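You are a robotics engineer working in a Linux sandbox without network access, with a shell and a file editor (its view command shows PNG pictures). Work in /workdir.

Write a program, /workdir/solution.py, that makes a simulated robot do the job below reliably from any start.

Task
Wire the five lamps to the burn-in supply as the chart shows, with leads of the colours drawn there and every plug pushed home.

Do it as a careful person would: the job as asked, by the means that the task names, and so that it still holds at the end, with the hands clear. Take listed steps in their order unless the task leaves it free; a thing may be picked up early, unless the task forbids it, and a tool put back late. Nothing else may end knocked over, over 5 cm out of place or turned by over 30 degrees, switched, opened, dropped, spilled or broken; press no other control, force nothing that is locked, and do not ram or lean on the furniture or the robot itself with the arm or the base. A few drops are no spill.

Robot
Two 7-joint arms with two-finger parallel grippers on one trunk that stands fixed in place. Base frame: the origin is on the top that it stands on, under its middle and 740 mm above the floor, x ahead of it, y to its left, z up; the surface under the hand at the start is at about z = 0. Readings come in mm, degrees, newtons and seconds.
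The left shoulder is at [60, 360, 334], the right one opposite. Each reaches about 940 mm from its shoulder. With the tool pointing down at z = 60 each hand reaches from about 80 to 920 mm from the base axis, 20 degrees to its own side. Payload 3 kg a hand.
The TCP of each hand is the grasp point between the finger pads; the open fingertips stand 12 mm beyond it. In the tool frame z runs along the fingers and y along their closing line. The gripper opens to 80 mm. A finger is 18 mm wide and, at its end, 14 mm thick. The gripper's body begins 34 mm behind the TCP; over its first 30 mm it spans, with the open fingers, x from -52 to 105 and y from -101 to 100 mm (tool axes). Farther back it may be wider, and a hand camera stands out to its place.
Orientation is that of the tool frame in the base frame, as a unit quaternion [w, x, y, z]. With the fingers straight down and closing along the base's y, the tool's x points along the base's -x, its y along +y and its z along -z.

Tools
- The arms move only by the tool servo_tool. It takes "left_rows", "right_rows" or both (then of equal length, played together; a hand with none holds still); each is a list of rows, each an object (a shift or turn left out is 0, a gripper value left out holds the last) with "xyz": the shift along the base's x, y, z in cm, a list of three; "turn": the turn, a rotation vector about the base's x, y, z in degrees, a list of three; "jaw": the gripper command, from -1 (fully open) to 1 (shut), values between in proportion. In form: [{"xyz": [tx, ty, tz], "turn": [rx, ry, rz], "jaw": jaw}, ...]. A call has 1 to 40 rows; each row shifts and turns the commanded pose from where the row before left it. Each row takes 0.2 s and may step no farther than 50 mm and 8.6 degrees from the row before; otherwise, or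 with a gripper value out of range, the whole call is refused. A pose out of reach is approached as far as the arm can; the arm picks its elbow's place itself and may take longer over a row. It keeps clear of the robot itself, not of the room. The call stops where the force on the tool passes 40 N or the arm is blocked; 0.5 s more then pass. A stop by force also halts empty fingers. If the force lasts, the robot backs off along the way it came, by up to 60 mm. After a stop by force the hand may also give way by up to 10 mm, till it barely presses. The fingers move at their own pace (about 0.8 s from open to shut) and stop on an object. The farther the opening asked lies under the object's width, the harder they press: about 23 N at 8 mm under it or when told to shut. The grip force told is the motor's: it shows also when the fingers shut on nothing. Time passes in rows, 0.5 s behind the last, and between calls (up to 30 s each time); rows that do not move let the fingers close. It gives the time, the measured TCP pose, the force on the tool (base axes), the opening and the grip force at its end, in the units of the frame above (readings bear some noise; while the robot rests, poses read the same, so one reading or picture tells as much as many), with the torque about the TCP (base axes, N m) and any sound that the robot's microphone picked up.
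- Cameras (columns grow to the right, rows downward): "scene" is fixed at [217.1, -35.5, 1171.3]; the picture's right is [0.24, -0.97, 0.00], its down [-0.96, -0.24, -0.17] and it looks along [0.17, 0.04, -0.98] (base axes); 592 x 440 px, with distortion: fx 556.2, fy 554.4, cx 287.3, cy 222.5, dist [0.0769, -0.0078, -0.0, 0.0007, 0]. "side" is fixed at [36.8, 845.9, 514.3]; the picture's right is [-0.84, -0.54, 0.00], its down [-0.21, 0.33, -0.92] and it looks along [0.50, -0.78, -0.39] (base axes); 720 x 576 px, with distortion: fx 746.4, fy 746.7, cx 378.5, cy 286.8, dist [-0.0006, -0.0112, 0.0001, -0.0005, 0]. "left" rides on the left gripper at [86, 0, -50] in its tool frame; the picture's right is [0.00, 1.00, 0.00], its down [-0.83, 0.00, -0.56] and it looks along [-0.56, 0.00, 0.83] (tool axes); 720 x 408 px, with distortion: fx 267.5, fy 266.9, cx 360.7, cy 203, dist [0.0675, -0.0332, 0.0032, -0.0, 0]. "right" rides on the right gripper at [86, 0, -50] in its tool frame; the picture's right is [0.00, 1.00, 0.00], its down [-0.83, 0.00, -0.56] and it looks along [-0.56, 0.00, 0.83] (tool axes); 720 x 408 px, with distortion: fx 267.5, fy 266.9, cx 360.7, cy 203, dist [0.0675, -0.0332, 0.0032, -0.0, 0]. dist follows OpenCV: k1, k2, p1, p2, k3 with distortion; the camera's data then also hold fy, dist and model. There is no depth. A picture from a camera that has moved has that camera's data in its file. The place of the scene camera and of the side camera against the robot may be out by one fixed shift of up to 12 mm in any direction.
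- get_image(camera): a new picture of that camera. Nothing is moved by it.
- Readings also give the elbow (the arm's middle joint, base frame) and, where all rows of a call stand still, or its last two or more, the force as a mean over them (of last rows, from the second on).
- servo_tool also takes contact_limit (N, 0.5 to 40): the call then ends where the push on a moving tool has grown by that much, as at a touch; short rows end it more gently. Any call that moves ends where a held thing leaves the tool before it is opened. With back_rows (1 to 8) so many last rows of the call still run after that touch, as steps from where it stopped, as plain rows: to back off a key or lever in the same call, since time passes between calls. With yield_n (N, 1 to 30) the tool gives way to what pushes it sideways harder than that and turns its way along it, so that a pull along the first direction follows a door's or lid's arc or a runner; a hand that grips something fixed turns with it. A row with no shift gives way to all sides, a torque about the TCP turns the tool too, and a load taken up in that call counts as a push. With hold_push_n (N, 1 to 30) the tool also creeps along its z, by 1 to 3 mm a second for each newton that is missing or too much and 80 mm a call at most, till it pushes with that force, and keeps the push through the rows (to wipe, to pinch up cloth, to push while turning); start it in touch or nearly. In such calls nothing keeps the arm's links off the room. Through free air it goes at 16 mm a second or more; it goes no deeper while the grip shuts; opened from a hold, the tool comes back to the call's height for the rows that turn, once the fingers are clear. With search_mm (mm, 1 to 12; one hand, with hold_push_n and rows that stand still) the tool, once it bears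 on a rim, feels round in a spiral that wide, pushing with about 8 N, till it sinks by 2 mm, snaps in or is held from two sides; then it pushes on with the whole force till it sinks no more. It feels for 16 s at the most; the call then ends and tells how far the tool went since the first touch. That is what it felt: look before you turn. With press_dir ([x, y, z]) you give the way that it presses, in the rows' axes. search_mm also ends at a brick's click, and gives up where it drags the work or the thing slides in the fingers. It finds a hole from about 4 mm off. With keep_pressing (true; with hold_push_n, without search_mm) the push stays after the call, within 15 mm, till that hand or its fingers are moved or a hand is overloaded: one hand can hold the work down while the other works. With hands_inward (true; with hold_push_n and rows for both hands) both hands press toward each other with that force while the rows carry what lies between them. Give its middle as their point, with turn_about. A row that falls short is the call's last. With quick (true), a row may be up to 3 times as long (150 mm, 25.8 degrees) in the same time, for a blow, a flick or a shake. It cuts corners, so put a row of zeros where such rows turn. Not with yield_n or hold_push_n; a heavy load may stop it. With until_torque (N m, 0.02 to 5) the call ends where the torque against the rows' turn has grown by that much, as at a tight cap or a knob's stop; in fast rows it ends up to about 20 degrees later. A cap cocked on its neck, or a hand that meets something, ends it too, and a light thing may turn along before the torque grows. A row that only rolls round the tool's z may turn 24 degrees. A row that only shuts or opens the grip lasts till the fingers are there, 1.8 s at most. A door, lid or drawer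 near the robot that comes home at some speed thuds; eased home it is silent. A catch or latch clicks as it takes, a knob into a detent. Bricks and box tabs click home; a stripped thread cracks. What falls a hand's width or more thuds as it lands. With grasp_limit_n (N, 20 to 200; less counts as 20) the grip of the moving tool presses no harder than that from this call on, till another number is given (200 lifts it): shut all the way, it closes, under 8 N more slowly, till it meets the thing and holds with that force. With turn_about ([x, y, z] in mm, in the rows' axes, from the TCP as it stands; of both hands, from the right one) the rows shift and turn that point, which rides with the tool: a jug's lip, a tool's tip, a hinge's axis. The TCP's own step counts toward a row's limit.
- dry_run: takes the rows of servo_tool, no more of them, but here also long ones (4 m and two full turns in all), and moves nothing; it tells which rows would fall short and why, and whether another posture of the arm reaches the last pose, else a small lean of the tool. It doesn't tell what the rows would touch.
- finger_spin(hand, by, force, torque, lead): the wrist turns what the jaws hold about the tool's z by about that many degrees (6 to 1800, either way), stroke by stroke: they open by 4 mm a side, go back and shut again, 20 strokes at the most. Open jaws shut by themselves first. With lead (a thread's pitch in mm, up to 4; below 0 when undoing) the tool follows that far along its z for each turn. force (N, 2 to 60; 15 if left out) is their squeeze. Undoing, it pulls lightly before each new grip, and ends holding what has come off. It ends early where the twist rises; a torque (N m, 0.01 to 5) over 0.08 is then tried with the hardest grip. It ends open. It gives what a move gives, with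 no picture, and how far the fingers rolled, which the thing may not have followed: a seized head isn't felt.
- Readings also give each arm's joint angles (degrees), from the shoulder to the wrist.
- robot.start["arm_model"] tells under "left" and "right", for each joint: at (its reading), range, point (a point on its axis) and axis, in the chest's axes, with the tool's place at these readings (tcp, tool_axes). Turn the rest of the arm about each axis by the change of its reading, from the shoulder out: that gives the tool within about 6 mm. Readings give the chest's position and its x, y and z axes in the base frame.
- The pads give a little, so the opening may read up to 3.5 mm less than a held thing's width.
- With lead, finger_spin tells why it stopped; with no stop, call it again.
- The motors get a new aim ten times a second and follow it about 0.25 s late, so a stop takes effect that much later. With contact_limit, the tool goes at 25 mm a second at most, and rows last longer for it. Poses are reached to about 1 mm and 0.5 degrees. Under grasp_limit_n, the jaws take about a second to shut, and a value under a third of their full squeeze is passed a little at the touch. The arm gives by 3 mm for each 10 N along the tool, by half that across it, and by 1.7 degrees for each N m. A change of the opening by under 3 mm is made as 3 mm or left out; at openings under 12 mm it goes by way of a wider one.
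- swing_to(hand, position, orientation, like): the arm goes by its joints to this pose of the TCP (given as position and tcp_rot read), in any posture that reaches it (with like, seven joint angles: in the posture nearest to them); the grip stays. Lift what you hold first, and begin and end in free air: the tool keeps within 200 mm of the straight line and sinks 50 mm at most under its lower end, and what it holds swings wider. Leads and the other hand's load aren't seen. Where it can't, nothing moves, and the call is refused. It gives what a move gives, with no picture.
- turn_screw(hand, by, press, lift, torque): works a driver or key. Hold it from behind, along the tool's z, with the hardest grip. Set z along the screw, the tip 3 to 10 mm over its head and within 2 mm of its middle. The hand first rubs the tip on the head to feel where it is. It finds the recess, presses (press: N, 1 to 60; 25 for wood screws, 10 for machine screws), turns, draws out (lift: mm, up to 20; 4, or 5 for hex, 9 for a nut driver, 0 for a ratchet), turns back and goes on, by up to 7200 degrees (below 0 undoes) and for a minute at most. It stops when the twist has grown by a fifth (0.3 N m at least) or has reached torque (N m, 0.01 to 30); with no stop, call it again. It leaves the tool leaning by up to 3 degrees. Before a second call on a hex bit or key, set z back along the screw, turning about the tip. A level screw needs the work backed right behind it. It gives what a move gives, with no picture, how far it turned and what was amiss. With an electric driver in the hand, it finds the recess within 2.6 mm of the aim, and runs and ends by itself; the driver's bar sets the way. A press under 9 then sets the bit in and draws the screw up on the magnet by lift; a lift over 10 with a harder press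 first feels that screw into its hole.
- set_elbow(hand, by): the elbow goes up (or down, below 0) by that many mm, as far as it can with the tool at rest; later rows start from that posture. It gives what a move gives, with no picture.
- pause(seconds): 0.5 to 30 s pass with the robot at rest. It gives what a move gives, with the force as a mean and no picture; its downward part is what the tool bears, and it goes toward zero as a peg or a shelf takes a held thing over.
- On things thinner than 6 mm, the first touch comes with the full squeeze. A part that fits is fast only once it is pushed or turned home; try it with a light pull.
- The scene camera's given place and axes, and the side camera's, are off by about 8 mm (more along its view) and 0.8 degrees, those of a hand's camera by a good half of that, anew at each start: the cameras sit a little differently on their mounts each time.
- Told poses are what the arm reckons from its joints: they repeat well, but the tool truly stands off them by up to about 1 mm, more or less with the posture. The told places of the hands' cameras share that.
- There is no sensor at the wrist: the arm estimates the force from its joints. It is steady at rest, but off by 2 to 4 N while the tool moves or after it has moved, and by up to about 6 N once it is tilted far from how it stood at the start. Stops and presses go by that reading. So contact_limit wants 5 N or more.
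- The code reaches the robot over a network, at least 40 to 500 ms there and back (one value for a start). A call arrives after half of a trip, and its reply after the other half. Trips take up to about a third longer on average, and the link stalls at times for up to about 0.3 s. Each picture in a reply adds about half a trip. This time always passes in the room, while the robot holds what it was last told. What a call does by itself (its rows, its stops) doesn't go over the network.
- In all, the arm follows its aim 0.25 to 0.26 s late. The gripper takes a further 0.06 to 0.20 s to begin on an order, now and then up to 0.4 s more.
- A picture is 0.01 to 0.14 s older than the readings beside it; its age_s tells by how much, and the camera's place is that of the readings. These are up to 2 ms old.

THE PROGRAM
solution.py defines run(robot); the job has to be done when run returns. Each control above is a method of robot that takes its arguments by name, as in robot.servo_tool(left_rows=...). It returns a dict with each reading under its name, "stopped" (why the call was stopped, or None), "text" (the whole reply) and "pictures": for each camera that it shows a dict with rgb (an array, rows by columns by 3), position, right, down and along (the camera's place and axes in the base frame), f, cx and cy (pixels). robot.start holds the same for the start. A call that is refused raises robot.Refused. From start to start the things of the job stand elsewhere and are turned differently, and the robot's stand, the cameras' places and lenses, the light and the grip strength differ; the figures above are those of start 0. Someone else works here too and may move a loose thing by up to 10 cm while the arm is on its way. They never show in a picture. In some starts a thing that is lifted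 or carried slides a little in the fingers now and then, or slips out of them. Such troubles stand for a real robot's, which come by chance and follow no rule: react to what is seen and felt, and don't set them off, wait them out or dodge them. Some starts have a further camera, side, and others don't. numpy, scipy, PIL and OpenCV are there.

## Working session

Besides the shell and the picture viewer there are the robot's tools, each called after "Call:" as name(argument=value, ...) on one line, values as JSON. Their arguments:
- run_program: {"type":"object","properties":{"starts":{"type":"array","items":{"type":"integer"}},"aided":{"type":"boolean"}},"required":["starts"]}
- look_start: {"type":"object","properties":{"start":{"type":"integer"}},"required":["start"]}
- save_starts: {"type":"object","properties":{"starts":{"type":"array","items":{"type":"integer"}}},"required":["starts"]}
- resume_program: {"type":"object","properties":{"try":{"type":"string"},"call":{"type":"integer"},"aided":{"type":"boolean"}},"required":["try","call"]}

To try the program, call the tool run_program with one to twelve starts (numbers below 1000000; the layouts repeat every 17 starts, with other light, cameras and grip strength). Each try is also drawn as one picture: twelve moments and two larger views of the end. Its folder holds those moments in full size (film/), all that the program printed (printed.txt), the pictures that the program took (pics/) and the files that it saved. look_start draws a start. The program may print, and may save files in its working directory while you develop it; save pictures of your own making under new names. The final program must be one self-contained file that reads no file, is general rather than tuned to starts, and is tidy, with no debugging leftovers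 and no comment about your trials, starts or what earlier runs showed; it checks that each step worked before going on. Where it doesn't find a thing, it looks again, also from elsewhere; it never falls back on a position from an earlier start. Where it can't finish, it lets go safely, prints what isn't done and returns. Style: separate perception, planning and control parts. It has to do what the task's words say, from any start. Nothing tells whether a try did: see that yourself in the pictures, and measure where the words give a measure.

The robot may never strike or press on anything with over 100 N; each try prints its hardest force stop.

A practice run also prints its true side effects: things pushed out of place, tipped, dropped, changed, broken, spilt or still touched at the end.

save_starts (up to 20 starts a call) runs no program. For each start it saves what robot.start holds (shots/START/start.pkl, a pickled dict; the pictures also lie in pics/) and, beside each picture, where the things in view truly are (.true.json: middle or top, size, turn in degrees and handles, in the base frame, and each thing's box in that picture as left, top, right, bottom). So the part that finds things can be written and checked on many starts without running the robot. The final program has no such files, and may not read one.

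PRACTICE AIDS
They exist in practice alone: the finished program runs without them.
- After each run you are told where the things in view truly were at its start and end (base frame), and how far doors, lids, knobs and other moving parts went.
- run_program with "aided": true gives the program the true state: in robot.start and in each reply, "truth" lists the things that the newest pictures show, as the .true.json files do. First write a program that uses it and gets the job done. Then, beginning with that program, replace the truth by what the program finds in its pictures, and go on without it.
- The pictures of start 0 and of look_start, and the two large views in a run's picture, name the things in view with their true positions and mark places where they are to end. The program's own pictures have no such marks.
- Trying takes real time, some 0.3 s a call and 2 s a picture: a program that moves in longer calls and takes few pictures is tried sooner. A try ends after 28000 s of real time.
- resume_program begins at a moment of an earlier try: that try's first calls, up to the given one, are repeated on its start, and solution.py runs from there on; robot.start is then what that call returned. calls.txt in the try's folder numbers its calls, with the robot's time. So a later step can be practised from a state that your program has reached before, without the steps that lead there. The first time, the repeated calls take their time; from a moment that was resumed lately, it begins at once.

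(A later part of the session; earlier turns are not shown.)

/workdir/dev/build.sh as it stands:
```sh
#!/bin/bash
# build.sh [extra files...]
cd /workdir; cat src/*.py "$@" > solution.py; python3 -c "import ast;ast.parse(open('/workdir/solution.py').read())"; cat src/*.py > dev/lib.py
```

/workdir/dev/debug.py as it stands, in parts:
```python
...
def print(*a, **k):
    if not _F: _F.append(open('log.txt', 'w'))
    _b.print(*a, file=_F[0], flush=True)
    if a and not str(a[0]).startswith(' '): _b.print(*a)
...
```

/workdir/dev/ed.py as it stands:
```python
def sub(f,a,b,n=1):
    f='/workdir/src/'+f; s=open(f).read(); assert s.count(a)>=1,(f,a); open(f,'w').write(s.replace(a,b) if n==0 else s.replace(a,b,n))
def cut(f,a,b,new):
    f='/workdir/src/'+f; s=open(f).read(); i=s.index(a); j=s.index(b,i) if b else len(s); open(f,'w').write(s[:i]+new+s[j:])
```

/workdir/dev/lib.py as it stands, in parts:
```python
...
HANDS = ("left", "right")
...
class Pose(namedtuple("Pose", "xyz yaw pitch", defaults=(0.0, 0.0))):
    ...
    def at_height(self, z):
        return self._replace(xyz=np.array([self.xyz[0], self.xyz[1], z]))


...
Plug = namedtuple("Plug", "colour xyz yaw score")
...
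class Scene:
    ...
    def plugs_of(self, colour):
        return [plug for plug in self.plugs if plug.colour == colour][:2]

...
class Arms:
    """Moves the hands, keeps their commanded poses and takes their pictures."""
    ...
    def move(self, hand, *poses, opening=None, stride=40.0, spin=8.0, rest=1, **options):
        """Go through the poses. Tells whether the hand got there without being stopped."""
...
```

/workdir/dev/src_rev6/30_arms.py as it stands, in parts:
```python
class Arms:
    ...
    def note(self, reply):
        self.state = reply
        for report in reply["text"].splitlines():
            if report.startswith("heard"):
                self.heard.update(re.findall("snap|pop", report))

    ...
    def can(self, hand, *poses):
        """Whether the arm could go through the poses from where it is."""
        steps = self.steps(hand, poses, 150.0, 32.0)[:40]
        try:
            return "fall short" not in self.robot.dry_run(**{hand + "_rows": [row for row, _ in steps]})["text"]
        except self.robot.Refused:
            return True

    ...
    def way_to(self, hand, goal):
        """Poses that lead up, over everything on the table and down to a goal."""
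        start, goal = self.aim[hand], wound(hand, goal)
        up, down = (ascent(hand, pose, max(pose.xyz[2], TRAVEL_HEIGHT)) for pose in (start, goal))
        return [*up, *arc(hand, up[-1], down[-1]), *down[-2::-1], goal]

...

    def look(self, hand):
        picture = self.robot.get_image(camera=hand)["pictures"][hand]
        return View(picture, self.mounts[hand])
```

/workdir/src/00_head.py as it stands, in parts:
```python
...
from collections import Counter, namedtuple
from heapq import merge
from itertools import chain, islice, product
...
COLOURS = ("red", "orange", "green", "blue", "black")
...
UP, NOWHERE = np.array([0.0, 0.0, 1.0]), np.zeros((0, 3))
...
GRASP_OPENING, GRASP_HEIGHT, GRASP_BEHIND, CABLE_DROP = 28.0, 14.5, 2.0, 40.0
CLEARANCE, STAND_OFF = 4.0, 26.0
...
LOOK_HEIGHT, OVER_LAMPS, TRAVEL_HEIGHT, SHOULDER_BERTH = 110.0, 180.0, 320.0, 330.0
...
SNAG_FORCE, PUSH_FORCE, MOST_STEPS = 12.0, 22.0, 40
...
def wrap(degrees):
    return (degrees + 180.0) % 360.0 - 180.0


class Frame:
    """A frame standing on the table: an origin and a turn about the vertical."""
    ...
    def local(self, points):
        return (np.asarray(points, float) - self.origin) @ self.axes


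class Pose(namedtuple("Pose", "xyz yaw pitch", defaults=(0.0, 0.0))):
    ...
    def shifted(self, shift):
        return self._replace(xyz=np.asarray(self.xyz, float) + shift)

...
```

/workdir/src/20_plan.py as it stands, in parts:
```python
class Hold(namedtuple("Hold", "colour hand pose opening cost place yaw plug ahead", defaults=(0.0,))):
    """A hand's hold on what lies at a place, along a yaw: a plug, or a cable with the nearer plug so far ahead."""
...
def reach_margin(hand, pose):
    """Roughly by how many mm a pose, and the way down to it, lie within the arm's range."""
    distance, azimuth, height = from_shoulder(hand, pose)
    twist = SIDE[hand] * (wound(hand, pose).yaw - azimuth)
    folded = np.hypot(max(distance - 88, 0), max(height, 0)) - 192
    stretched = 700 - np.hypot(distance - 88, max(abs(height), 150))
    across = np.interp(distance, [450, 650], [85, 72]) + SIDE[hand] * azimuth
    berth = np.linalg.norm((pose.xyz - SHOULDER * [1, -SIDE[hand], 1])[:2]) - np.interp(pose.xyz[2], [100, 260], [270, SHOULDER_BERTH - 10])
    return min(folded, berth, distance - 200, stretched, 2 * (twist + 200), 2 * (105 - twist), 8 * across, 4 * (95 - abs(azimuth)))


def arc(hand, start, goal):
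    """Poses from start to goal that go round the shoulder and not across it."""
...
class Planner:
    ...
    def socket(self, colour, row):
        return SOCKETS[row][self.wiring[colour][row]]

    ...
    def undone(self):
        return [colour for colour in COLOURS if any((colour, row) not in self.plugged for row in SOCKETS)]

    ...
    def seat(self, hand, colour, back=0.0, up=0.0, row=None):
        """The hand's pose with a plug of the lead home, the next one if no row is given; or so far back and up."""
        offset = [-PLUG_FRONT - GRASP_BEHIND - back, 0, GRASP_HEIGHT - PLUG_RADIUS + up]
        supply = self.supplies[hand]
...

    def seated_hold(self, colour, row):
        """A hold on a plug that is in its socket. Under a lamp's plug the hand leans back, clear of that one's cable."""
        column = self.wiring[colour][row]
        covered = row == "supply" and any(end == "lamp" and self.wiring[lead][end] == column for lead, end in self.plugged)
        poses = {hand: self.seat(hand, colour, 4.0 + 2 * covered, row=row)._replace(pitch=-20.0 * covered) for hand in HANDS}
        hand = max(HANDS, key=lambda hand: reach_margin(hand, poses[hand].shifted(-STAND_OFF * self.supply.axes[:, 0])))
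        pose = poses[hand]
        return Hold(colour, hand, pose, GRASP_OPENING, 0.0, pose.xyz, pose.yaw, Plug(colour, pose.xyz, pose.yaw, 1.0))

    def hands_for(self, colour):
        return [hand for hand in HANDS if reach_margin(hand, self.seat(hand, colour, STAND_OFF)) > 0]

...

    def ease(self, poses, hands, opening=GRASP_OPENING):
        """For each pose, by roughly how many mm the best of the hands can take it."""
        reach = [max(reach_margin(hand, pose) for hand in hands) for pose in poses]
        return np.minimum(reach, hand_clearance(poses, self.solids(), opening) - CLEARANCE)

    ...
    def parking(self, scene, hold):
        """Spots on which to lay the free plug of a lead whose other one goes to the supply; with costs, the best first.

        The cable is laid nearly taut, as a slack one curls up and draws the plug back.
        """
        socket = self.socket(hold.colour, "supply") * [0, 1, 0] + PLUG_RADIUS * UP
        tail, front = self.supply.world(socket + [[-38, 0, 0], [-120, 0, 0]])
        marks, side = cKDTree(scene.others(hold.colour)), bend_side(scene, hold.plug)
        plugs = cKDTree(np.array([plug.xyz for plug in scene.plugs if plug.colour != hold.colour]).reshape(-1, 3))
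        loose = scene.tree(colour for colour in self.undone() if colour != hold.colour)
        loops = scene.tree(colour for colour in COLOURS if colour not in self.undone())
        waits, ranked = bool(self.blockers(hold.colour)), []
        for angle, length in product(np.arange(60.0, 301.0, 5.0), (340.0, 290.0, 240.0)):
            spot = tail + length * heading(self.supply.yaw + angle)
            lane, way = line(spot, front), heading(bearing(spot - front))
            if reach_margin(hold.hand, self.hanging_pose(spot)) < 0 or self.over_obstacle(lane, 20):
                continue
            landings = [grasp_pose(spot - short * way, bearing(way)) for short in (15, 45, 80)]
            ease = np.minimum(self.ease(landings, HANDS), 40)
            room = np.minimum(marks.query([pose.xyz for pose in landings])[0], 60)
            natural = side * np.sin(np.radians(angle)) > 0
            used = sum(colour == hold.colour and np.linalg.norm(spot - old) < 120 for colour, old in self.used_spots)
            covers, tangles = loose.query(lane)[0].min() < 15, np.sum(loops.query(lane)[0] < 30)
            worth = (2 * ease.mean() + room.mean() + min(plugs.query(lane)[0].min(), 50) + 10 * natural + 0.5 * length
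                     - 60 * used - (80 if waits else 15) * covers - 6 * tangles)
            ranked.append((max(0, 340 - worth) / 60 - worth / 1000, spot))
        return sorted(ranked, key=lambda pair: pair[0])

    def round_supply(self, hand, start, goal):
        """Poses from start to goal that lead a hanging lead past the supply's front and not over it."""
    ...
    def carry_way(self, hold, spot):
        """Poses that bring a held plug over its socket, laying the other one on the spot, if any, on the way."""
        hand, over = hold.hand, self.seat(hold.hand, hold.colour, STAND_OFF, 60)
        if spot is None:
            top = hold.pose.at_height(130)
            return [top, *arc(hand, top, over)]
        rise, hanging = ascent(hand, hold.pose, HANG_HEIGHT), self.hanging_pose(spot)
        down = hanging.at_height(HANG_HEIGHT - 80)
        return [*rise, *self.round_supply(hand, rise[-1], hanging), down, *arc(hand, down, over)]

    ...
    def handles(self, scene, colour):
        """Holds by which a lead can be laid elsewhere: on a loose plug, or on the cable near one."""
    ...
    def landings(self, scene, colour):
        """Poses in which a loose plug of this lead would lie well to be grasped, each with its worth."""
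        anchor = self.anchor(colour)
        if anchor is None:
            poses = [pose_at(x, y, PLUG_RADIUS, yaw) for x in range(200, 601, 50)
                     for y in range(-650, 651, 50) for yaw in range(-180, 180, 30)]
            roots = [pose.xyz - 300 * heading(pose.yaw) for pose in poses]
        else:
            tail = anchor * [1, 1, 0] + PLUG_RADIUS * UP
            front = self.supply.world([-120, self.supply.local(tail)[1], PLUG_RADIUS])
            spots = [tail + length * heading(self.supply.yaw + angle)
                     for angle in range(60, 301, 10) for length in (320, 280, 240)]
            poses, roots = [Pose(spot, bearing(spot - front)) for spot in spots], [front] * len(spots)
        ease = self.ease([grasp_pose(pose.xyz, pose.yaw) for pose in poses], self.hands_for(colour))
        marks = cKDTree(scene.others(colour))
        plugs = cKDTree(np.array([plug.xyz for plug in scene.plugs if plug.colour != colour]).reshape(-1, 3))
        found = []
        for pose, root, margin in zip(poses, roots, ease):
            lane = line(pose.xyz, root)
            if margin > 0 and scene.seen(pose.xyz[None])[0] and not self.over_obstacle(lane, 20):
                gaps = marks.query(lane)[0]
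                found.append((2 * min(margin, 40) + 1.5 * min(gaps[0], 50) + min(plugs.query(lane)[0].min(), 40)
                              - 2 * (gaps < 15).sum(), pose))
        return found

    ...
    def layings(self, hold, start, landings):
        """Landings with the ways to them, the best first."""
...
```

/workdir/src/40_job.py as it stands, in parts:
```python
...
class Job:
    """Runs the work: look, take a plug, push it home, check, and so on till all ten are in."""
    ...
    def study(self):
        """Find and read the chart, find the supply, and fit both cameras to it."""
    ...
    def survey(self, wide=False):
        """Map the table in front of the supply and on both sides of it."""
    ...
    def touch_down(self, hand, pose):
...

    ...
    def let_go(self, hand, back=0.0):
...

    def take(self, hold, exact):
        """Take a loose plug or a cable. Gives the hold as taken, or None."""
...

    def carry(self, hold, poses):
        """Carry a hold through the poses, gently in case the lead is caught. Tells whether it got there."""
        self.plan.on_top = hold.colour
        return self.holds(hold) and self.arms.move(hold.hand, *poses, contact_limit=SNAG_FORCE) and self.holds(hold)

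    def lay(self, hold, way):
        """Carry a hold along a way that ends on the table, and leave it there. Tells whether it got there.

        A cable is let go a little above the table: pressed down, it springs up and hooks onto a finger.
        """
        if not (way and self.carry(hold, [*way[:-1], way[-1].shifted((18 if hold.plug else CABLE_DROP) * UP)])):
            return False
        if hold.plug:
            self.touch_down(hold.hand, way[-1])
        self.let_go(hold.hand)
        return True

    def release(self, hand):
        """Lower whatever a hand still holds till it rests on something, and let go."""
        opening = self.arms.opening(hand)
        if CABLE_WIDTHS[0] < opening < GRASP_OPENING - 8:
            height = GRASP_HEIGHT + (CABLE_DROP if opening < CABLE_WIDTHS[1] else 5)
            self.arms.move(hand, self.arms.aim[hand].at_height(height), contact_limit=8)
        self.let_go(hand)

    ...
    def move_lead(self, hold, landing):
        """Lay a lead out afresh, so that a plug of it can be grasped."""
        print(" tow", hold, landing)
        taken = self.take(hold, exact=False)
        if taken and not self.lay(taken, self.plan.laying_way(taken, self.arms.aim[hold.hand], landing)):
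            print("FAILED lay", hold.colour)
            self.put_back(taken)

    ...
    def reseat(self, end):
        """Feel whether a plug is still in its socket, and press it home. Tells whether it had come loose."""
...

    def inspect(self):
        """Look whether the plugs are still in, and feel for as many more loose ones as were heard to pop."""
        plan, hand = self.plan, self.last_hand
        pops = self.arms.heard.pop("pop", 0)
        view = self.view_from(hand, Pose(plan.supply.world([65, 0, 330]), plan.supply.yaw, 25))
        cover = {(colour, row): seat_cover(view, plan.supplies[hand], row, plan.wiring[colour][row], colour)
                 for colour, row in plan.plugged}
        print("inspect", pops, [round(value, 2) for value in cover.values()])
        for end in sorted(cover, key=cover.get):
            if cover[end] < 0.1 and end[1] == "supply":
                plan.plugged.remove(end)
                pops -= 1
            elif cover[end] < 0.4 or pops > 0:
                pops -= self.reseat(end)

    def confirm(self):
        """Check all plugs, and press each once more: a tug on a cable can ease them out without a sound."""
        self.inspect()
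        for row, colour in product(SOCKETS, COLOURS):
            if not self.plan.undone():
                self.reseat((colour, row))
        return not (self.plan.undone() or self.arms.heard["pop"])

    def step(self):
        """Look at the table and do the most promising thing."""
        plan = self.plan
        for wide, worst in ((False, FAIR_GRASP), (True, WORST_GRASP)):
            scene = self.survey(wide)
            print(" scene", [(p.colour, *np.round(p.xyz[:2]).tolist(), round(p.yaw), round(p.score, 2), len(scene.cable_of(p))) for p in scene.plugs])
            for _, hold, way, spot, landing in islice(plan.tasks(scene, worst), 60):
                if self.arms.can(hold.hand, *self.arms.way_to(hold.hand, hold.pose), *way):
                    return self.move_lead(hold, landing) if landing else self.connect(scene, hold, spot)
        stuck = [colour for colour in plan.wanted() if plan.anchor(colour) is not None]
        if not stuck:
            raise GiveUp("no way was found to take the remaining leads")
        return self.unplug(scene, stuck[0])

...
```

```bash
cd /workdir; grep -n -B14 -A3 "thud" runs/018_start26/log.txt | cut -c1-250 | head -70
```

```text
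605- tow Hold(colour='orange', hand='left', pose=Pose(xyz=array([357. , 152.7,  13. ]), yaw=-105.9889488875437, pitch=0.0), opening=28.0, cost=1.49, place=array([357. , 152.7,   7. ]), yaw=254.0110511124563, plug=None, ahead=-49.0) Pose(xyz=array([40
606-  #518 servo l t=2336 p=[355.1, 153.3, 110.4] F=[0.0, 0.0, 1.0] w=79.9 j=[-23, -5, 61, 163, 13, 20, -80]
607-  #519 image left shot122
608-  close Hold(colour='orange', hand='left', pose=Pose(xyz=array([357.8, 153.4,  13. ]), yaw=-106.82611757054744, pitch=0.0), opening=28.0, cost=1.0, place=array([357.8, 153.4,   2. ]), yaw=253.1738824294526, plug=None, ahead=0.0)
609-  #520 servo l t=2338 p=[356.5, 153.9, 31.7] F=[-0.8, 0.6, 2.6] w=28.1 j=[-4, 20, 27, 156, -54, 11, -31]
610-  #521 servo l t=2340 p=[356.7, 154.0, 15.5] F=[-0.4, 0.5, 0.7] w=28.1 j=[0, 23, 21, 154, -61, 10, -26]
611-  #522 servo l t=2342 p=[356.5, 154.5, 12.5] F=[0.3, 0.1, 1.9] w=28.1 j=[1, 24, 20, 154, -62, 9, -25] stopped in row 6 (left hand): the force on the tool changed by as much as was asked; the commanded pose now lies on the row's line, as far along
612-  #523 servo l t=2343 p=[356.6, 154.5, 13.4] F=[0.7, 0.4, 1.1] w=28.1 j=[1, 23, 21, 154, -62, 9, -25]
613-  #524 servo l t=2345 p=[356.6, 154.5, 13.4] F=[1.2, 0.0, 1.2] w=2.2 j=[1, 23, 21, 154, -62, 9, -26]
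614-  #525 servo l t=2388 p=[352.8, 269.1, 73.6] F=[0.3, 0.8, 0.1] w=2.2 j=[111, -6, -103, 170, -32, 10, -111] stops so far: 1 stopped in row 29 (left hand): the arm was blocked (arm near the robot's body); the commanded pose is now the measured one
615-FAILED lay orange
616-  #526 servo l t=2395 p=[357.5, 152.9, 52.7] F=[-0.2, 0.8, 2.2] w=2.2 j=[157, -19, -135, 157, -55, 16, -33] stops so far: 1
617-  #527 servo l t=2396 p=[357.5, 152.9, 52.6] F=[-0.1, 0.8, 2.2] w=28.1 j=[157, -19, -135, 157, -55, 16, -33] stops so far: 1
618-  #528 servo l t=2398 p=[357.6, 153.8, 112.7] F=[-0.4, -0.1, -1.4] w=28.1 j=[112, -14, -85, 161, -36, 24, -47] stops so far: 1
619:  #529 servo l t=2404 p=[269.6, -151.1, 381.0] F=[0.4, 1.7, 2.1] w=79.9 j=[92, 7, -33, 103, 25, 85, 53] heard: thud stops so far: 1
620-  #530 image left shot123
621-  #531 servo l t=2409 p=[379.0, 199.2, 380.4] F=[0.2, 0.2, 0.8] w=79.9 j=[84, -39, -39, 137, -34, 93, -31] stops so far: 1
622-  #532 image left shot124
--
788-  #673 servo r t=2996 p=[380.5, -500.0, 380.3] F=[-0.1, -1.8, 1.8] w=79.9 j=[-32, -44, 15, 152, -9, 63, -107] stops so far: 1
789-  #674 image right shot155
790-  #675 swing r t=3000 p=[169.9, -769.7, 559.5] F=[-0.4, -0.5, 1.2] w=79.9 j=[-72, -22, -3, 108, -1, 94, -44] stops so far: 1
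791- scene [('green', 262.0, 166.0, 119, 0.91, 63)]
792-  #676 dry every row is in reach
793- tow Hold(colour='orange', hand='left', pose=Pose(xyz=array([359.4, 104.3,  13. ]), yaw=-112.96709229056528, pitch=0.0), opening=36.0, cost=3.1250463862529525, place=array([359.4, 104.3,   7. ]), yaw=-136.96709229056526, plug=None, ahead=49.0) Po
794-  #677 servo l t=3012 p=[359.5, 103.2, 109.8] F=[-0.6, 0.8, 2.0] w=79.9 j=[-23, 4, 61, 157, -11, 21, -65] stops so far: 1
795-  #678 image left shot156
796-  close None
797-MISSED orange False
798-  #679 servo l t=3019 p=[269.0, -151.3, 380.2] F=[0.0, 1.2, 0.8] w=79.9 j=[-50, -37, 90, 100, 52, 102, 35] stops so far: 1
799-  #680 image left shot157
800-  #681 servo l t=3024 p=[379.4, 198.6, 380.1] F=[-0.3, -0.7, 0.4] w=79.9 j=[-17, -42, 43, 140, 8, 80, -76] stops so far: 1
801-  #682 image left shot158
802:  #683 swing l t=3027 p=[171.3, 770.2, 560.2] F=[-0.6, 0.3, 0.2] w=79.9 j=[-71, -22, -3, 108, -1, 94, -44] heard: thud, thud stops so far: 1
803-  #684 servo r t=3032 p=[379.4, -500.3, 381.1] F=[0.5, -1.2, 3.1] w=79.9 j=[-32, -44, 15, 153, -9, 63, -107] stops so far: 1
804-  #685 image right shot159
805-  #686 swing r t=3035 p=[170.2, -770.2, 559.8] F=[-0.9, -2.4, 1.3] w=79.9 j=[-71, -22, -3, 108, -1, 94, -44] stops so far: 1
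```

```bash
cd /workdir; sed -n 755,792p runs/018_start26/log.txt | cut -c1-220; cd dev; cat t17.py; python3 t17.py 018_start26 123,124,152,153,156,157
```

```text
  #643 servo r t=2885 p=[400.3, 299.6, 34.0] F=[-1.3, -1.7, 1.8] w=13.3 j=[-85, -72, 130, 71, 56, 62, -21] stops so far: 1
  #644 servo r t=2887 p=[400.2, 299.5, 20.9] F=[-0.8, -1.5, 1.6] w=13.3 j=[-86, -73, 130, 70, 57, 61, -21] stops so far: 1
  #645 servo r t=2889 p=[400.2, 300.0, 18.3] F=[1.0, -2.1, 5.1] w=13.3 j=[-86, -74, 130, 70, 57, 61, -21] stops so far: 1
  #646 servo r t=2891 p=[400.1, 299.9, 15.7] F=[0.9, -1.4, 1.8] w=28.1 j=[-86, -74, 130, 69, 56, 61, -20] stops so far: 1
  #647 servo r t=2892 p=[399.6, 299.8, 76.3] F=[-0.3, -0.4, 2.5] w=28.1 j=[-84, -68, 127, 72, 55, 65, -20] stops so far: 1
  #648 servo r t=2898 p=[269.4, -150.7, 380.3] F=[1.1, -2.1, 2.5] w=79.9 j=[-24, -52, 44, 139, 35, 109, 3] stops so far: 1
  #649 image right shot149
  #650 servo r t=2902 p=[379.5, -500.8, 380.4] F=[2.8, -0.7, 2.8] w=79.9 j=[-24, -43, 8, 152, -15, 64, -102] stops so far: 1
  #651 image right shot150
  #652 swing r t=2905 p=[169.4, -769.9, 559.0] F=[0.8, -1.2, 2.1] w=79.9 j=[-72, -22, -2, 108, -1, 94, -44] stops so far: 1
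  #653 servo l t=2911 p=[379.7, 199.5, 379.3] F=[-0.5, 0.7, 0.6] w=79.9 j=[-18, -42, 44, 140, 9, 80, -76] stops so far: 1
  #654 image left shot151
  #655 swing l t=2914 p=[169.1, 770.5, 559.5] F=[0.8, 0.8, 0.3] w=79.9 j=[-72, -22, -2, 108, -1, 94, -44] stops so far: 1
 scene [('green', 261.0, 168.0, 119, 0.92, 64), ('orange', 404.0, 295.0, 75, 0.87, 67), ('orange', 263.0, 41.0, 158, 0.84, 67)]
  #656 dry right hand would fall short: row 20, 21, 22, 23, 24 (row 20: the arm would meet the other arm; short by 32.0 mm and 7.0 degrees; another posture of the arm reaches the la
  #657 dry every row is in reach
 tow Hold(colour='orange', hand='left', pose=Pose(xyz=array([373.9, 215.6,  13. ]), yaw=-116.62650483691203, pitch=0.0), opening=28.0, cost=1.79, place=array([373.9, 215.6,   7. ]), yaw=243.373495163088, plug=None, ahead
  #658 servo l t=2927 p=[374.3, 215.3, 110.1] F=[0.5, 0.2, 2.0] w=79.9 j=[-18, -6, 47, 166, 13, 19, -101] stops so far: 1
  #659 image left shot152
  close Hold(colour='orange', hand='left', pose=Pose(xyz=array([374.7, 214.7,  13. ]), yaw=-119.91606145620045, pitch=0.0), opening=28.0, cost=1.0, place=array([374.7, 214.7,   2. ]), yaw=240.08393854379955, plug=None, a
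  #660 servo l t=2930 p=[375.4, 214.1, 31.0] F=[0.8, 0.7, 2.0] w=27.8 j=[-4, 17, 17, 159, -50, 6, -58] stops so far: 1
  #661 servo l t=2931 p=[375.4, 214.2, 14.6] F=[-0.4, -0.2, 2.7] w=27.8 j=[2, 21, 10, 157, -56, 4, -52] stops so far: 1
  #662 servo l t=2933 p=[375.1, 214.3, 12.5] F=[0.3, 0.6, 3.9] w=27.8 j=[2, 21, 10, 156, -57, 4, -52] stops so far: 1 stopped in row 5 (left hand): the force on the tool changed by as much as was asked; the commanded pos
  #663 servo l t=2934 p=[375.4, 214.3, 13.5] F=[-0.6, -0.1, 0.4] w=27.8 j=[2, 21, 10, 157, -57, 4, -52] stops so far: 1
  #664 servo l t=2936 p=[375.4, 214.3, 13.4] F=[-0.5, 0.0, 0.5] w=2.6 j=[2, 21, 10, 157, -57, 4, -52] stops so far: 1
  #665 servo l t=2974 p=[360.6, 232.1, 57.2] F=[-0.7, 0.5, 2.4] w=2.6 j=[-27, 10, 39, 165, -42, 10, -67] stops so far: 1
  #666 servo l t=2976 p=[360.5, 232.1, 57.2] F=[-0.5, 0.6, 2.0] w=27.8 j=[-27, 10, 38, 165, -42, 10, -67] stops so far: 1
  #667 servo l t=2978 p=[360.8, 231.8, 116.6] F=[-0.7, 0.9, -0.5] w=27.8 j=[-30, -15, 63, 168, 37, 24, -122] stops so far: 1
  #668 servo l t=2984 p=[269.0, -150.4, 380.3] F=[1.5, 1.2, 1.0] w=79.9 j=[-52, -52, 81, 98, 63, 114, 29] stops so far: 1
  #669 image left shot153
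  #670 servo l t=2988 p=[379.6, 200.0, 380.5] F=[1.7, -0.1, 0.2] w=79.9 j=[-28, -51, 51, 139, 17, 82, -84] stops so far: 1
  #671 image left shot154
  #672 swing l t=2992 p=[169.9, 770.5, 559.5] F=[0.8, 0.2, 0.4] w=79.9 j=[-72, -22, -2, 108, -1, 94, -44] stops so far: 1
  #673 servo r t=2996 p=[380.5, -500.0, 380.3] F=[-0.1, -1.8, 1.8] w=79.9 j=[-32, -44, 15, 152, -9, 63, -107] stops so far: 1
  #674 image right shot155
  #675 swing r t=3000 p=[169.9, -769.7, 559.5] F=[-0.4, -0.5, 1.2] w=79.9 j=[-72, -22, -3, 108, -1, 94, -44] stops so far: 1
 scene [('green', 262.0, 166.0, 119, 0.91, 63)]
  #676 dry every row is in reach
from lib import *; from shots import *; import sys
L=load(sys.argv[1]); ims=[]
for k in map(int,sys.argv[2].split(',')):
    a=L[k]['pic']['rgb'][::-1,::-1].copy(); cv2.putText(a,f"{k} #{L[k]['n']}",(2,14),0,.5,(0,255,255)); ims.append(a)
save('a.png',tile(ims,2))
```

View /workdir/v/a.png

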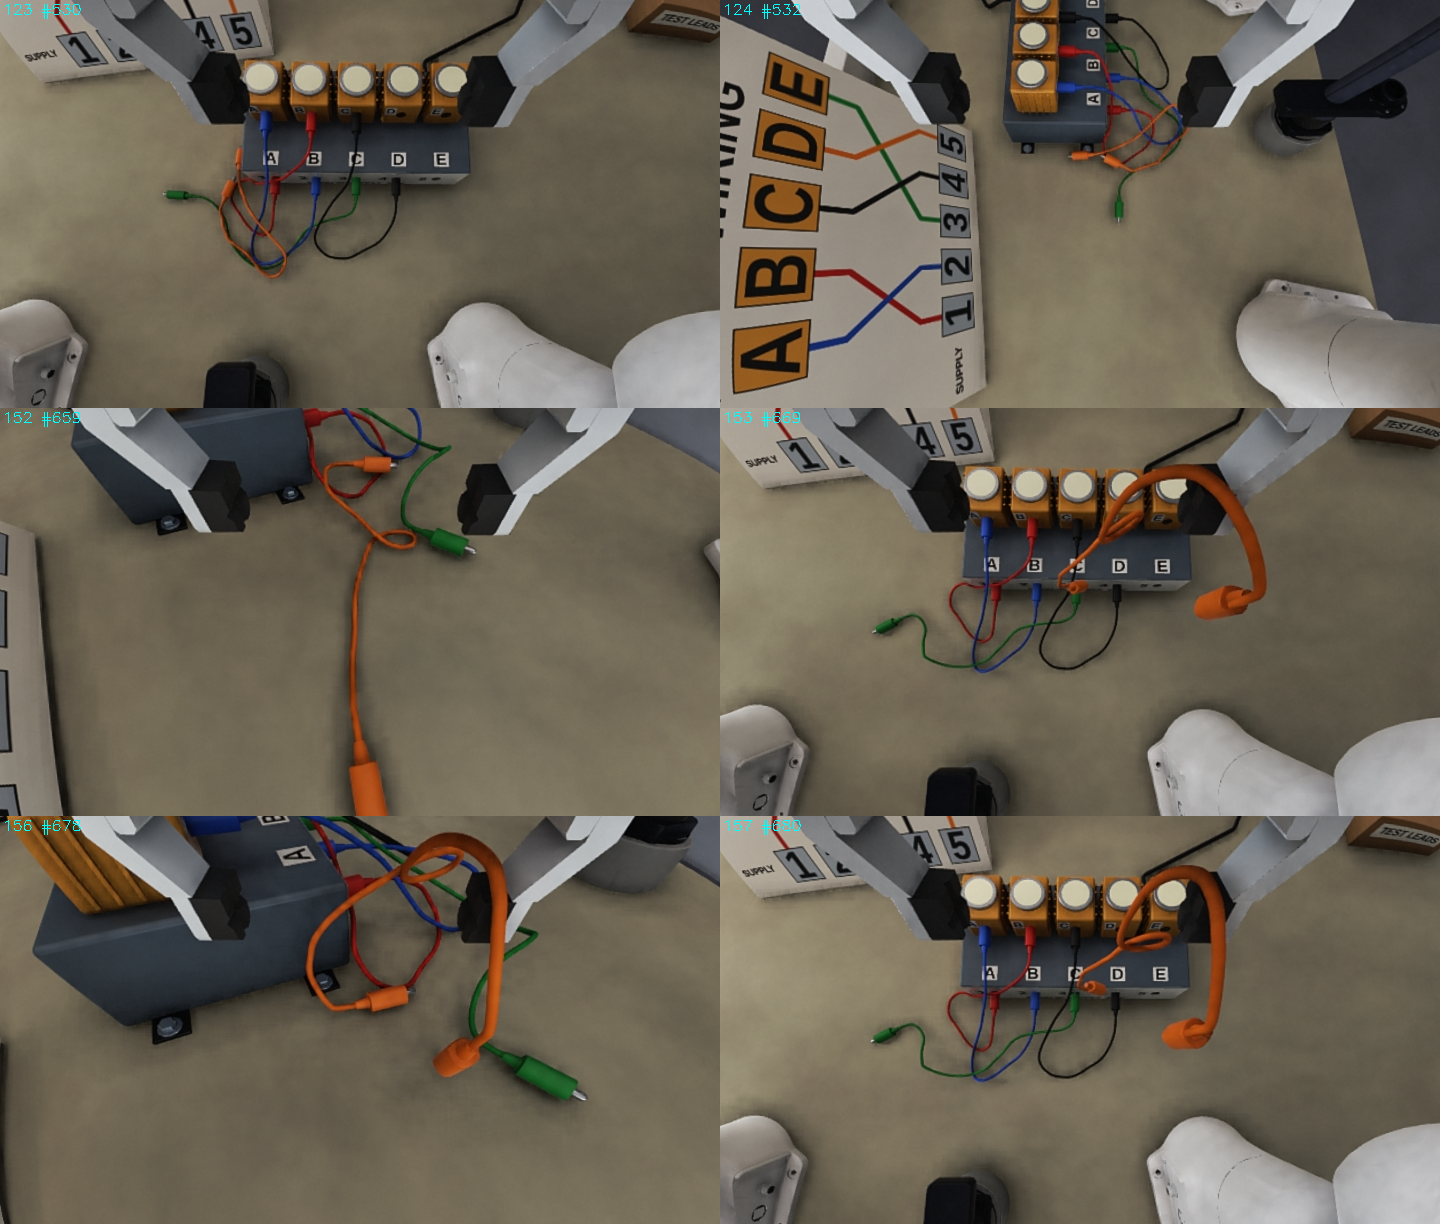

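```bash
cd /workdir; cat > dev/x_hook.py <<'EOF'

def run(robot):
    arms = Arms(robot); hand = min(HANDS, key=arms.opening); ims = []
    def snap():
        ims.append(cv2.resize(robot.get_image(camera=hand)["pictures"][hand]["rgb"][::-1, ::-1], None, fx=.55, fy=.55))
    p = arms.aim[hand]; snap()
    arms.move(hand, opening=28, rest=3); snap()
    arms.move(hand, opening=80, rest=4); snap()
    arms.move(hand, p.at_height(150), stride=20); snap()
    cv2.imwrite("hook.png", np.hstack(ims)[..., ::-1])
EOF
dev/build.sh dev/x_hook.py dev/debug.py
```

```text
(no output)
```

Call:
resume_program(try="018_start26", call=526, aided=true)

```text
start 26: the program ran to its end; ended at 2403 s after 7 calls; force stops 0; side effects: bi orange is still touched; picture: runs/024_start26/film.png
truly, at the start (base frame, mm): red lead middle [311.0, 131.0, 3.0]; red plug middle [429.0, 106.0, 7.0], turned -112.0 degrees; red plug middle [412.0, 66.0, 7.0], turned -112.0 degrees; blue lead middle [253.0, 204.0, 3.0]; blue plug middle [369.0, 231.0, 7.0], turned -87.0 degrees; blue plug middle [372.0, 188.0, 7.0], turned -90.0 degrees; green lead middle [429.0, -466.0, 3.0]; green plug middle [525.0, -466.0, 7.0], turned -68.0 degrees; green plug middle [542.0, -506.0, 7.0], turned -68.0 degrees; black lead middle [252.0, 275.0, 3.0]; black plug middle [366.0, 314.0, 7.0], turned -82.0 degrees; black plug middle [372.0, 270.0, 7.0], turned -82.0 degrees; orange lead middle [329.0, -526.0, 3.0]; orange plug middle [444.0, -489.0, 7.0], turned -83.0 degrees; orange plug middle [449.0, -533.0, 7.0], turned -83.0 degrees; wiring chart middle [636.0, 228.0, 133.0], turned -81.0 degrees
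truly, at the end (base frame, mm): red lead middle [301.0, 0.0, 39.0]; red plug middle [316.0, -20.0, 40.0], turned 136.0 degrees; red plug middle [396.0, -85.0, 98.0], turned 90.0 degrees; blue lead middle [260.0, -22.0, 40.0]; blue plug middle [396.0, -20.0, 98.0], turned 90.0 degrees; blue plug middle [316.0, -85.0, 40.0], turned -91.0 degrees; green lead middle [240.0, -8.0, 10.0]; green plug middle [300.0, 155.0, 7.0], turned -5.0 degrees; green plug middle [316.0, -150.0, 40.0], turned -90.0 degrees; black lead middle [263.0, -142.0, 36.0]; black plug middle [396.0, -150.0, 98.0], turned -90.0 degrees; black plug middle [316.0, -215.0, 40.0], turned -90.0 degrees; orange lead middle [294.0, 128.0, 95.0]; orange plug middle [422.0, 163.0, 91.0], turned 173.0 degrees; orange plug middle [114.0, 133.0, 7.0], turned -93.0 degrees; wiring chart middle [636.0, 228.0, 133.0], turned -81.0 degrees
real time 7 cpu 1
```

Call:
resume_program(try="018_start26", call=665, aided=true)

```text
start 26: the program ran to its end; ended at 2982 s after 7 calls; force stops 0; side effects: none; picture: runs/025_start26/film.png
truly, at the start (base frame, mm): red lead middle [311.0, 131.0, 3.0]; red plug middle [429.0, 106.0, 7.0], turned -112.0 degrees; red plug middle [412.0, 66.0, 7.0], turned -112.0 degrees; blue lead middle [253.0, 204.0, 3.0]; blue plug middle [369.0, 231.0, 7.0], turned -87.0 degrees; blue plug middle [372.0, 188.0, 7.0], turned -90.0 degrees; green lead middle [429.0, -466.0, 3.0]; green plug middle [525.0, -466.0, 7.0], turned -68.0 degrees; green plug middle [542.0, -506.0, 7.0], turned -68.0 degrees; black lead middle [252.0, 275.0, 3.0]; black plug middle [366.0, 314.0, 7.0], turned -82.0 degrees; black plug middle [372.0, 270.0, 7.0], turned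 -82.0 degrees; orange lead middle [329.0, -526.0, 3.0]; orange plug middle [444.0, -489.0, 7.0], turned -83.0 degrees; orange plug middle [449.0, -533.0, 7.0], turned -83.0 degrees; wiring chart middle [636.0, 228.0, 133.0], turned -81.0 degrees
truly, at the end (base frame, mm): red lead middle [301.0, 0.0, 38.0]; red plug middle [316.0, -20.0, 40.0], turned 128.0 degrees; red plug middle [396.0, -85.0, 98.0], turned 90.0 degrees; blue lead middle [259.0, -20.0, 42.0]; blue plug middle [396.0, -20.0, 98.0], turned 94.0 degrees; blue plug middle [316.0, -85.0, 40.0], turned -90.0 degrees; green lead middle [242.0, 8.0, 27.0]; green plug middle [262.0, 167.0, 8.0], turned 30.0 degrees; green plug middle [312.0, -149.0, 40.0], turned -93.0 degrees; black lead middle [259.0, -147.0, 38.0]; black plug middle [396.0, -150.0, 98.0], turned -90.0 degrees; black plug middle [316.0, -215.0, 40.0], turned -90.0 degrees; orange lead middle [318.0, 168.0, 29.0]; orange plug middle [296.0, 66.0, 12.0], turned 91.0 degrees; orange plug middle [375.0, 295.0, 8.0], turned 90.0 degrees; wiring chart middle [636.0, 228.0, 133.0], turned -81.0 degrees
real time 7 cpu 1
```

```bash
cd /workdir; python3 -c "
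import cv2,numpy as np
cv2.imwrite('v/a.png',np.vstack([cv2.imread(f'runs/{r}_start26/hook.png') for r in ('024','025')]))"
```

```text
(no output)
```

View /workdir/v/a.png

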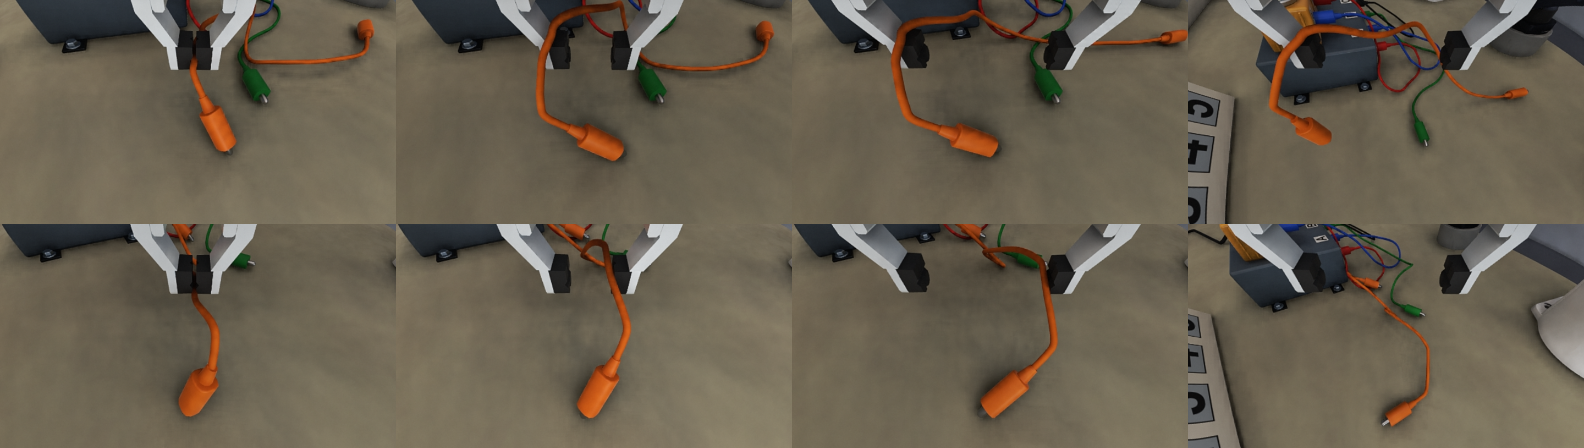

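```bash
cd /workdir; cat > /tmp/e4.py <<'EOF'
exec(open('/workdir/dev/ed.py').read())
# undo lean / berth
cut('20_plan.py','    def seated_hold','    def hands_for','''    def seated_hold(self, colour, row):
        """A hold on a plug that is in its socket."""
        hand = max(HANDS, key=lambda hand: reach_margin(hand, self.seat(hand, colour, STAND_OFF, row=row)))
        pose = self.seat(hand, colour, back=4.0, row=row)
        return Hold(colour, hand, pose, GRASP_OPENING, 0.0, pose.xyz, pose.yaw, Plug(colour, pose.xyz, pose.yaw, 1.0))

''')
cut('20_plan.py','    berth = np.linalg','distance - 200,','    return min(folded, ')
cut('40_job.py','    def confirm(self):','    def step(self)','''    def confirm(self):
        """Check all plugs, and press the lamps' ones once more: a tug on a cable can ease them out without a sound."""
        self.inspect()
        for colour in COLOURS:
            if not self.plan.undone():
                self.reseat((colour, "lamp"))
        return not (self.plan.undone() or self.arms.heard["pop"])

''')
sub('40_job.py',"elif cover[end] < 0.4 or pops > 0:","elif cover[end] < 0.2 or pops > 0:")
sub('20_plan.py',"return [top, *arc(hand, top, over)]","return [top, *self.round_supply(hand, top, over)]")
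# elbow at the top of high carries
cut('40_job.py','    def carry(self','    def lay(self','''    def carry(self, hold, poses):
        """Carry a hold through the poses, gently in case the lead is caught. Tells whether it got there.

        At the top of a high way the elbow is raised, or it would stay in the arm's way on the way down.
        """
        self.plan.on_top = hold.colour
        top = max((count for count, pose in enumerate(poses, 1) if pose.xyz[2] > max(TRAVEL_HEIGHT, poses[-1].xyz[2])
                   and pose.xyz[2] >= max(pose.xyz[2] for pose in poses)), default=0)
        if top:
            if not self.carry(hold, poses[:top]):
                return False
            self.arms.raise_elbow(hold.hand)
        return self.holds(hold) and self.arms.move(hold.hand, *poses[top:], contact_limit=SNAG_FORCE) and self.holds(hold)

''')
sub('30_arms.py','''    def look(self''','''    def raise_elbow(self, hand):
        with suppress(self.robot.Refused):
            self.note(self.robot.set_elbow(hand=hand, by=300))

    def look(self''')
sub('00_head.py',"from heapq","from contextlib import suppress\nfrom heapq")
# no repeated landings
sub('20_plan.py','''            natural = side * np.sin(np.radians(angle)) > 0
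            used = sum(colour == hold.colour and np.linalg.norm(spot - old) < 120 for colour, old in self.used_spots)
''','''            natural, used = side * np.sin(np.radians(angle)) > 0, self.times_laid(hold.colour, spot)
''')
sub('20_plan.py','''    def ease(self''','''    def times_laid(self, colour, spot):
        """How often this lead has been laid near a spot before."""
        return sum(lead == colour and np.linalg.norm(spot - old) < 100 for lead, old in self.used_spots)

    def ease(self''')
sub('20_plan.py',"- 2 * (gaps < 15).sum(), pose))","- 2 * (gaps < 15).sum() - 40 * self.times_laid(colour, pose.xyz), pose))")
sub('40_job.py','''        taken = self.take(hold, exact=False)
''','''        taken = self.take(hold, exact=False)
        if taken:
            self.plan.used_spots.append((hold.colour, landing.xyz))
''')
sub('00_head.py',"2.0, 40.0\n","2.0, 88.0\n")
cut('40_job.py','    def lay(self, hold, way):','    def release','''    def lay(self, hold, way):
        """Carry a hold along a way that ends on the table, and leave it there. Tells whether it got there.

        A cable is let go while it still hangs: pressed down, it springs up and hooks onto a finger.
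        """
        if not way:
            return False
        end = way[-1].shifted((18 if hold.plug else CABLE_DROP) * UP)
        if not self.carry(hold, [*(pose for pose in way[:-1] if hold.plug or pose.xyz[2] > end.xyz[2]), end]):
            return False
        if hold.plug:
            self.touch_down(hold.hand, way[-1])
        self.let_go(hold.hand)
        return True

''')
EOF
python3 /tmp/e4.py; sed -n '/def reach_margin/,/^def arc/p' src/20_plan.py; cat > dev/x_tow.py <<'EOF'

def run(robot):
    job = Job(robot); job.study(); plan, arms = job.plan, job.arms; ims = []; last = None
    rng = np.random.default_rng(int(abs(robot.start["left_position"][0]) * 10))
    for n in range(9):
        scene = job.survey()
        if last:
            c, landing, ahead = last; ps = scene.plugs_of(c)
            p = min(ps, key=lambda p: np.linalg.norm(p.xyz - landing.xyz), default=None)
            print("landed", c, round(ahead), p and (Frame(*landing.xyz[:2], landing.yaw).local(p.xyz)[:2].round(), round(wrap(p.yaw - landing.yaw))))
        last = None
        if n == 8: break
        c = ("red", "green", "orange", "red", "blue", "green", "black", "red")[n]
        holds = [h for h in plan.handles(scene, c) if not h.plug and h.cost < 4][:30]; landings = plan.landings(scene, c)
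        for k in rng.permutation(len(holds))[:6]:
            h = holds[k]; opt = next(plan.layings(h, h.pose, landings), None)
            if opt and arms.can(h.hand, *arms.way_to(h.hand, h.pose), *opt[2]):
                before = len(plan.failures); job.move_lead(h, opt[1])
                arms.move(h.hand, arms.aim[h.hand].at_height(220), opening=80)
                ims.append(cv2.resize(arms.look(h.hand).rgb[::-1, ::-1], None, fx=.3, fy=.3))
                last = (c, opt[1], h.ahead) if len(plan.failures) == before else None
                break
    cv2.imwrite("hook.png", np.hstack(ims + [0 * ims[0]] * (8 - len(ims)))[..., ::-1])
EOF
dev/build.sh dev/x_tow.py dev/debug.py
```

```text
def reach_margin(hand, pose):
    """Roughly by how many mm a pose, and the way down to it, lie within the arm's range."""
    distance, azimuth, height = from_shoulder(hand, pose)
    twist = SIDE[hand] * (wound(hand, pose).yaw - azimuth)
    folded = np.hypot(max(distance - 88, 0), max(height, 0)) - 192
    stretched = 700 - np.hypot(distance - 88, max(abs(height), 150))
    across = np.interp(distance, [450, 650], [85, 72]) + SIDE[hand] * azimuth
    return min(folded, distance - 200, stretched, 2 * (twist + 200), 2 * (105 - twist), 8 * across, 4 * (95 - abs(azimuth)))


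def arc(hand, start, goal):
```

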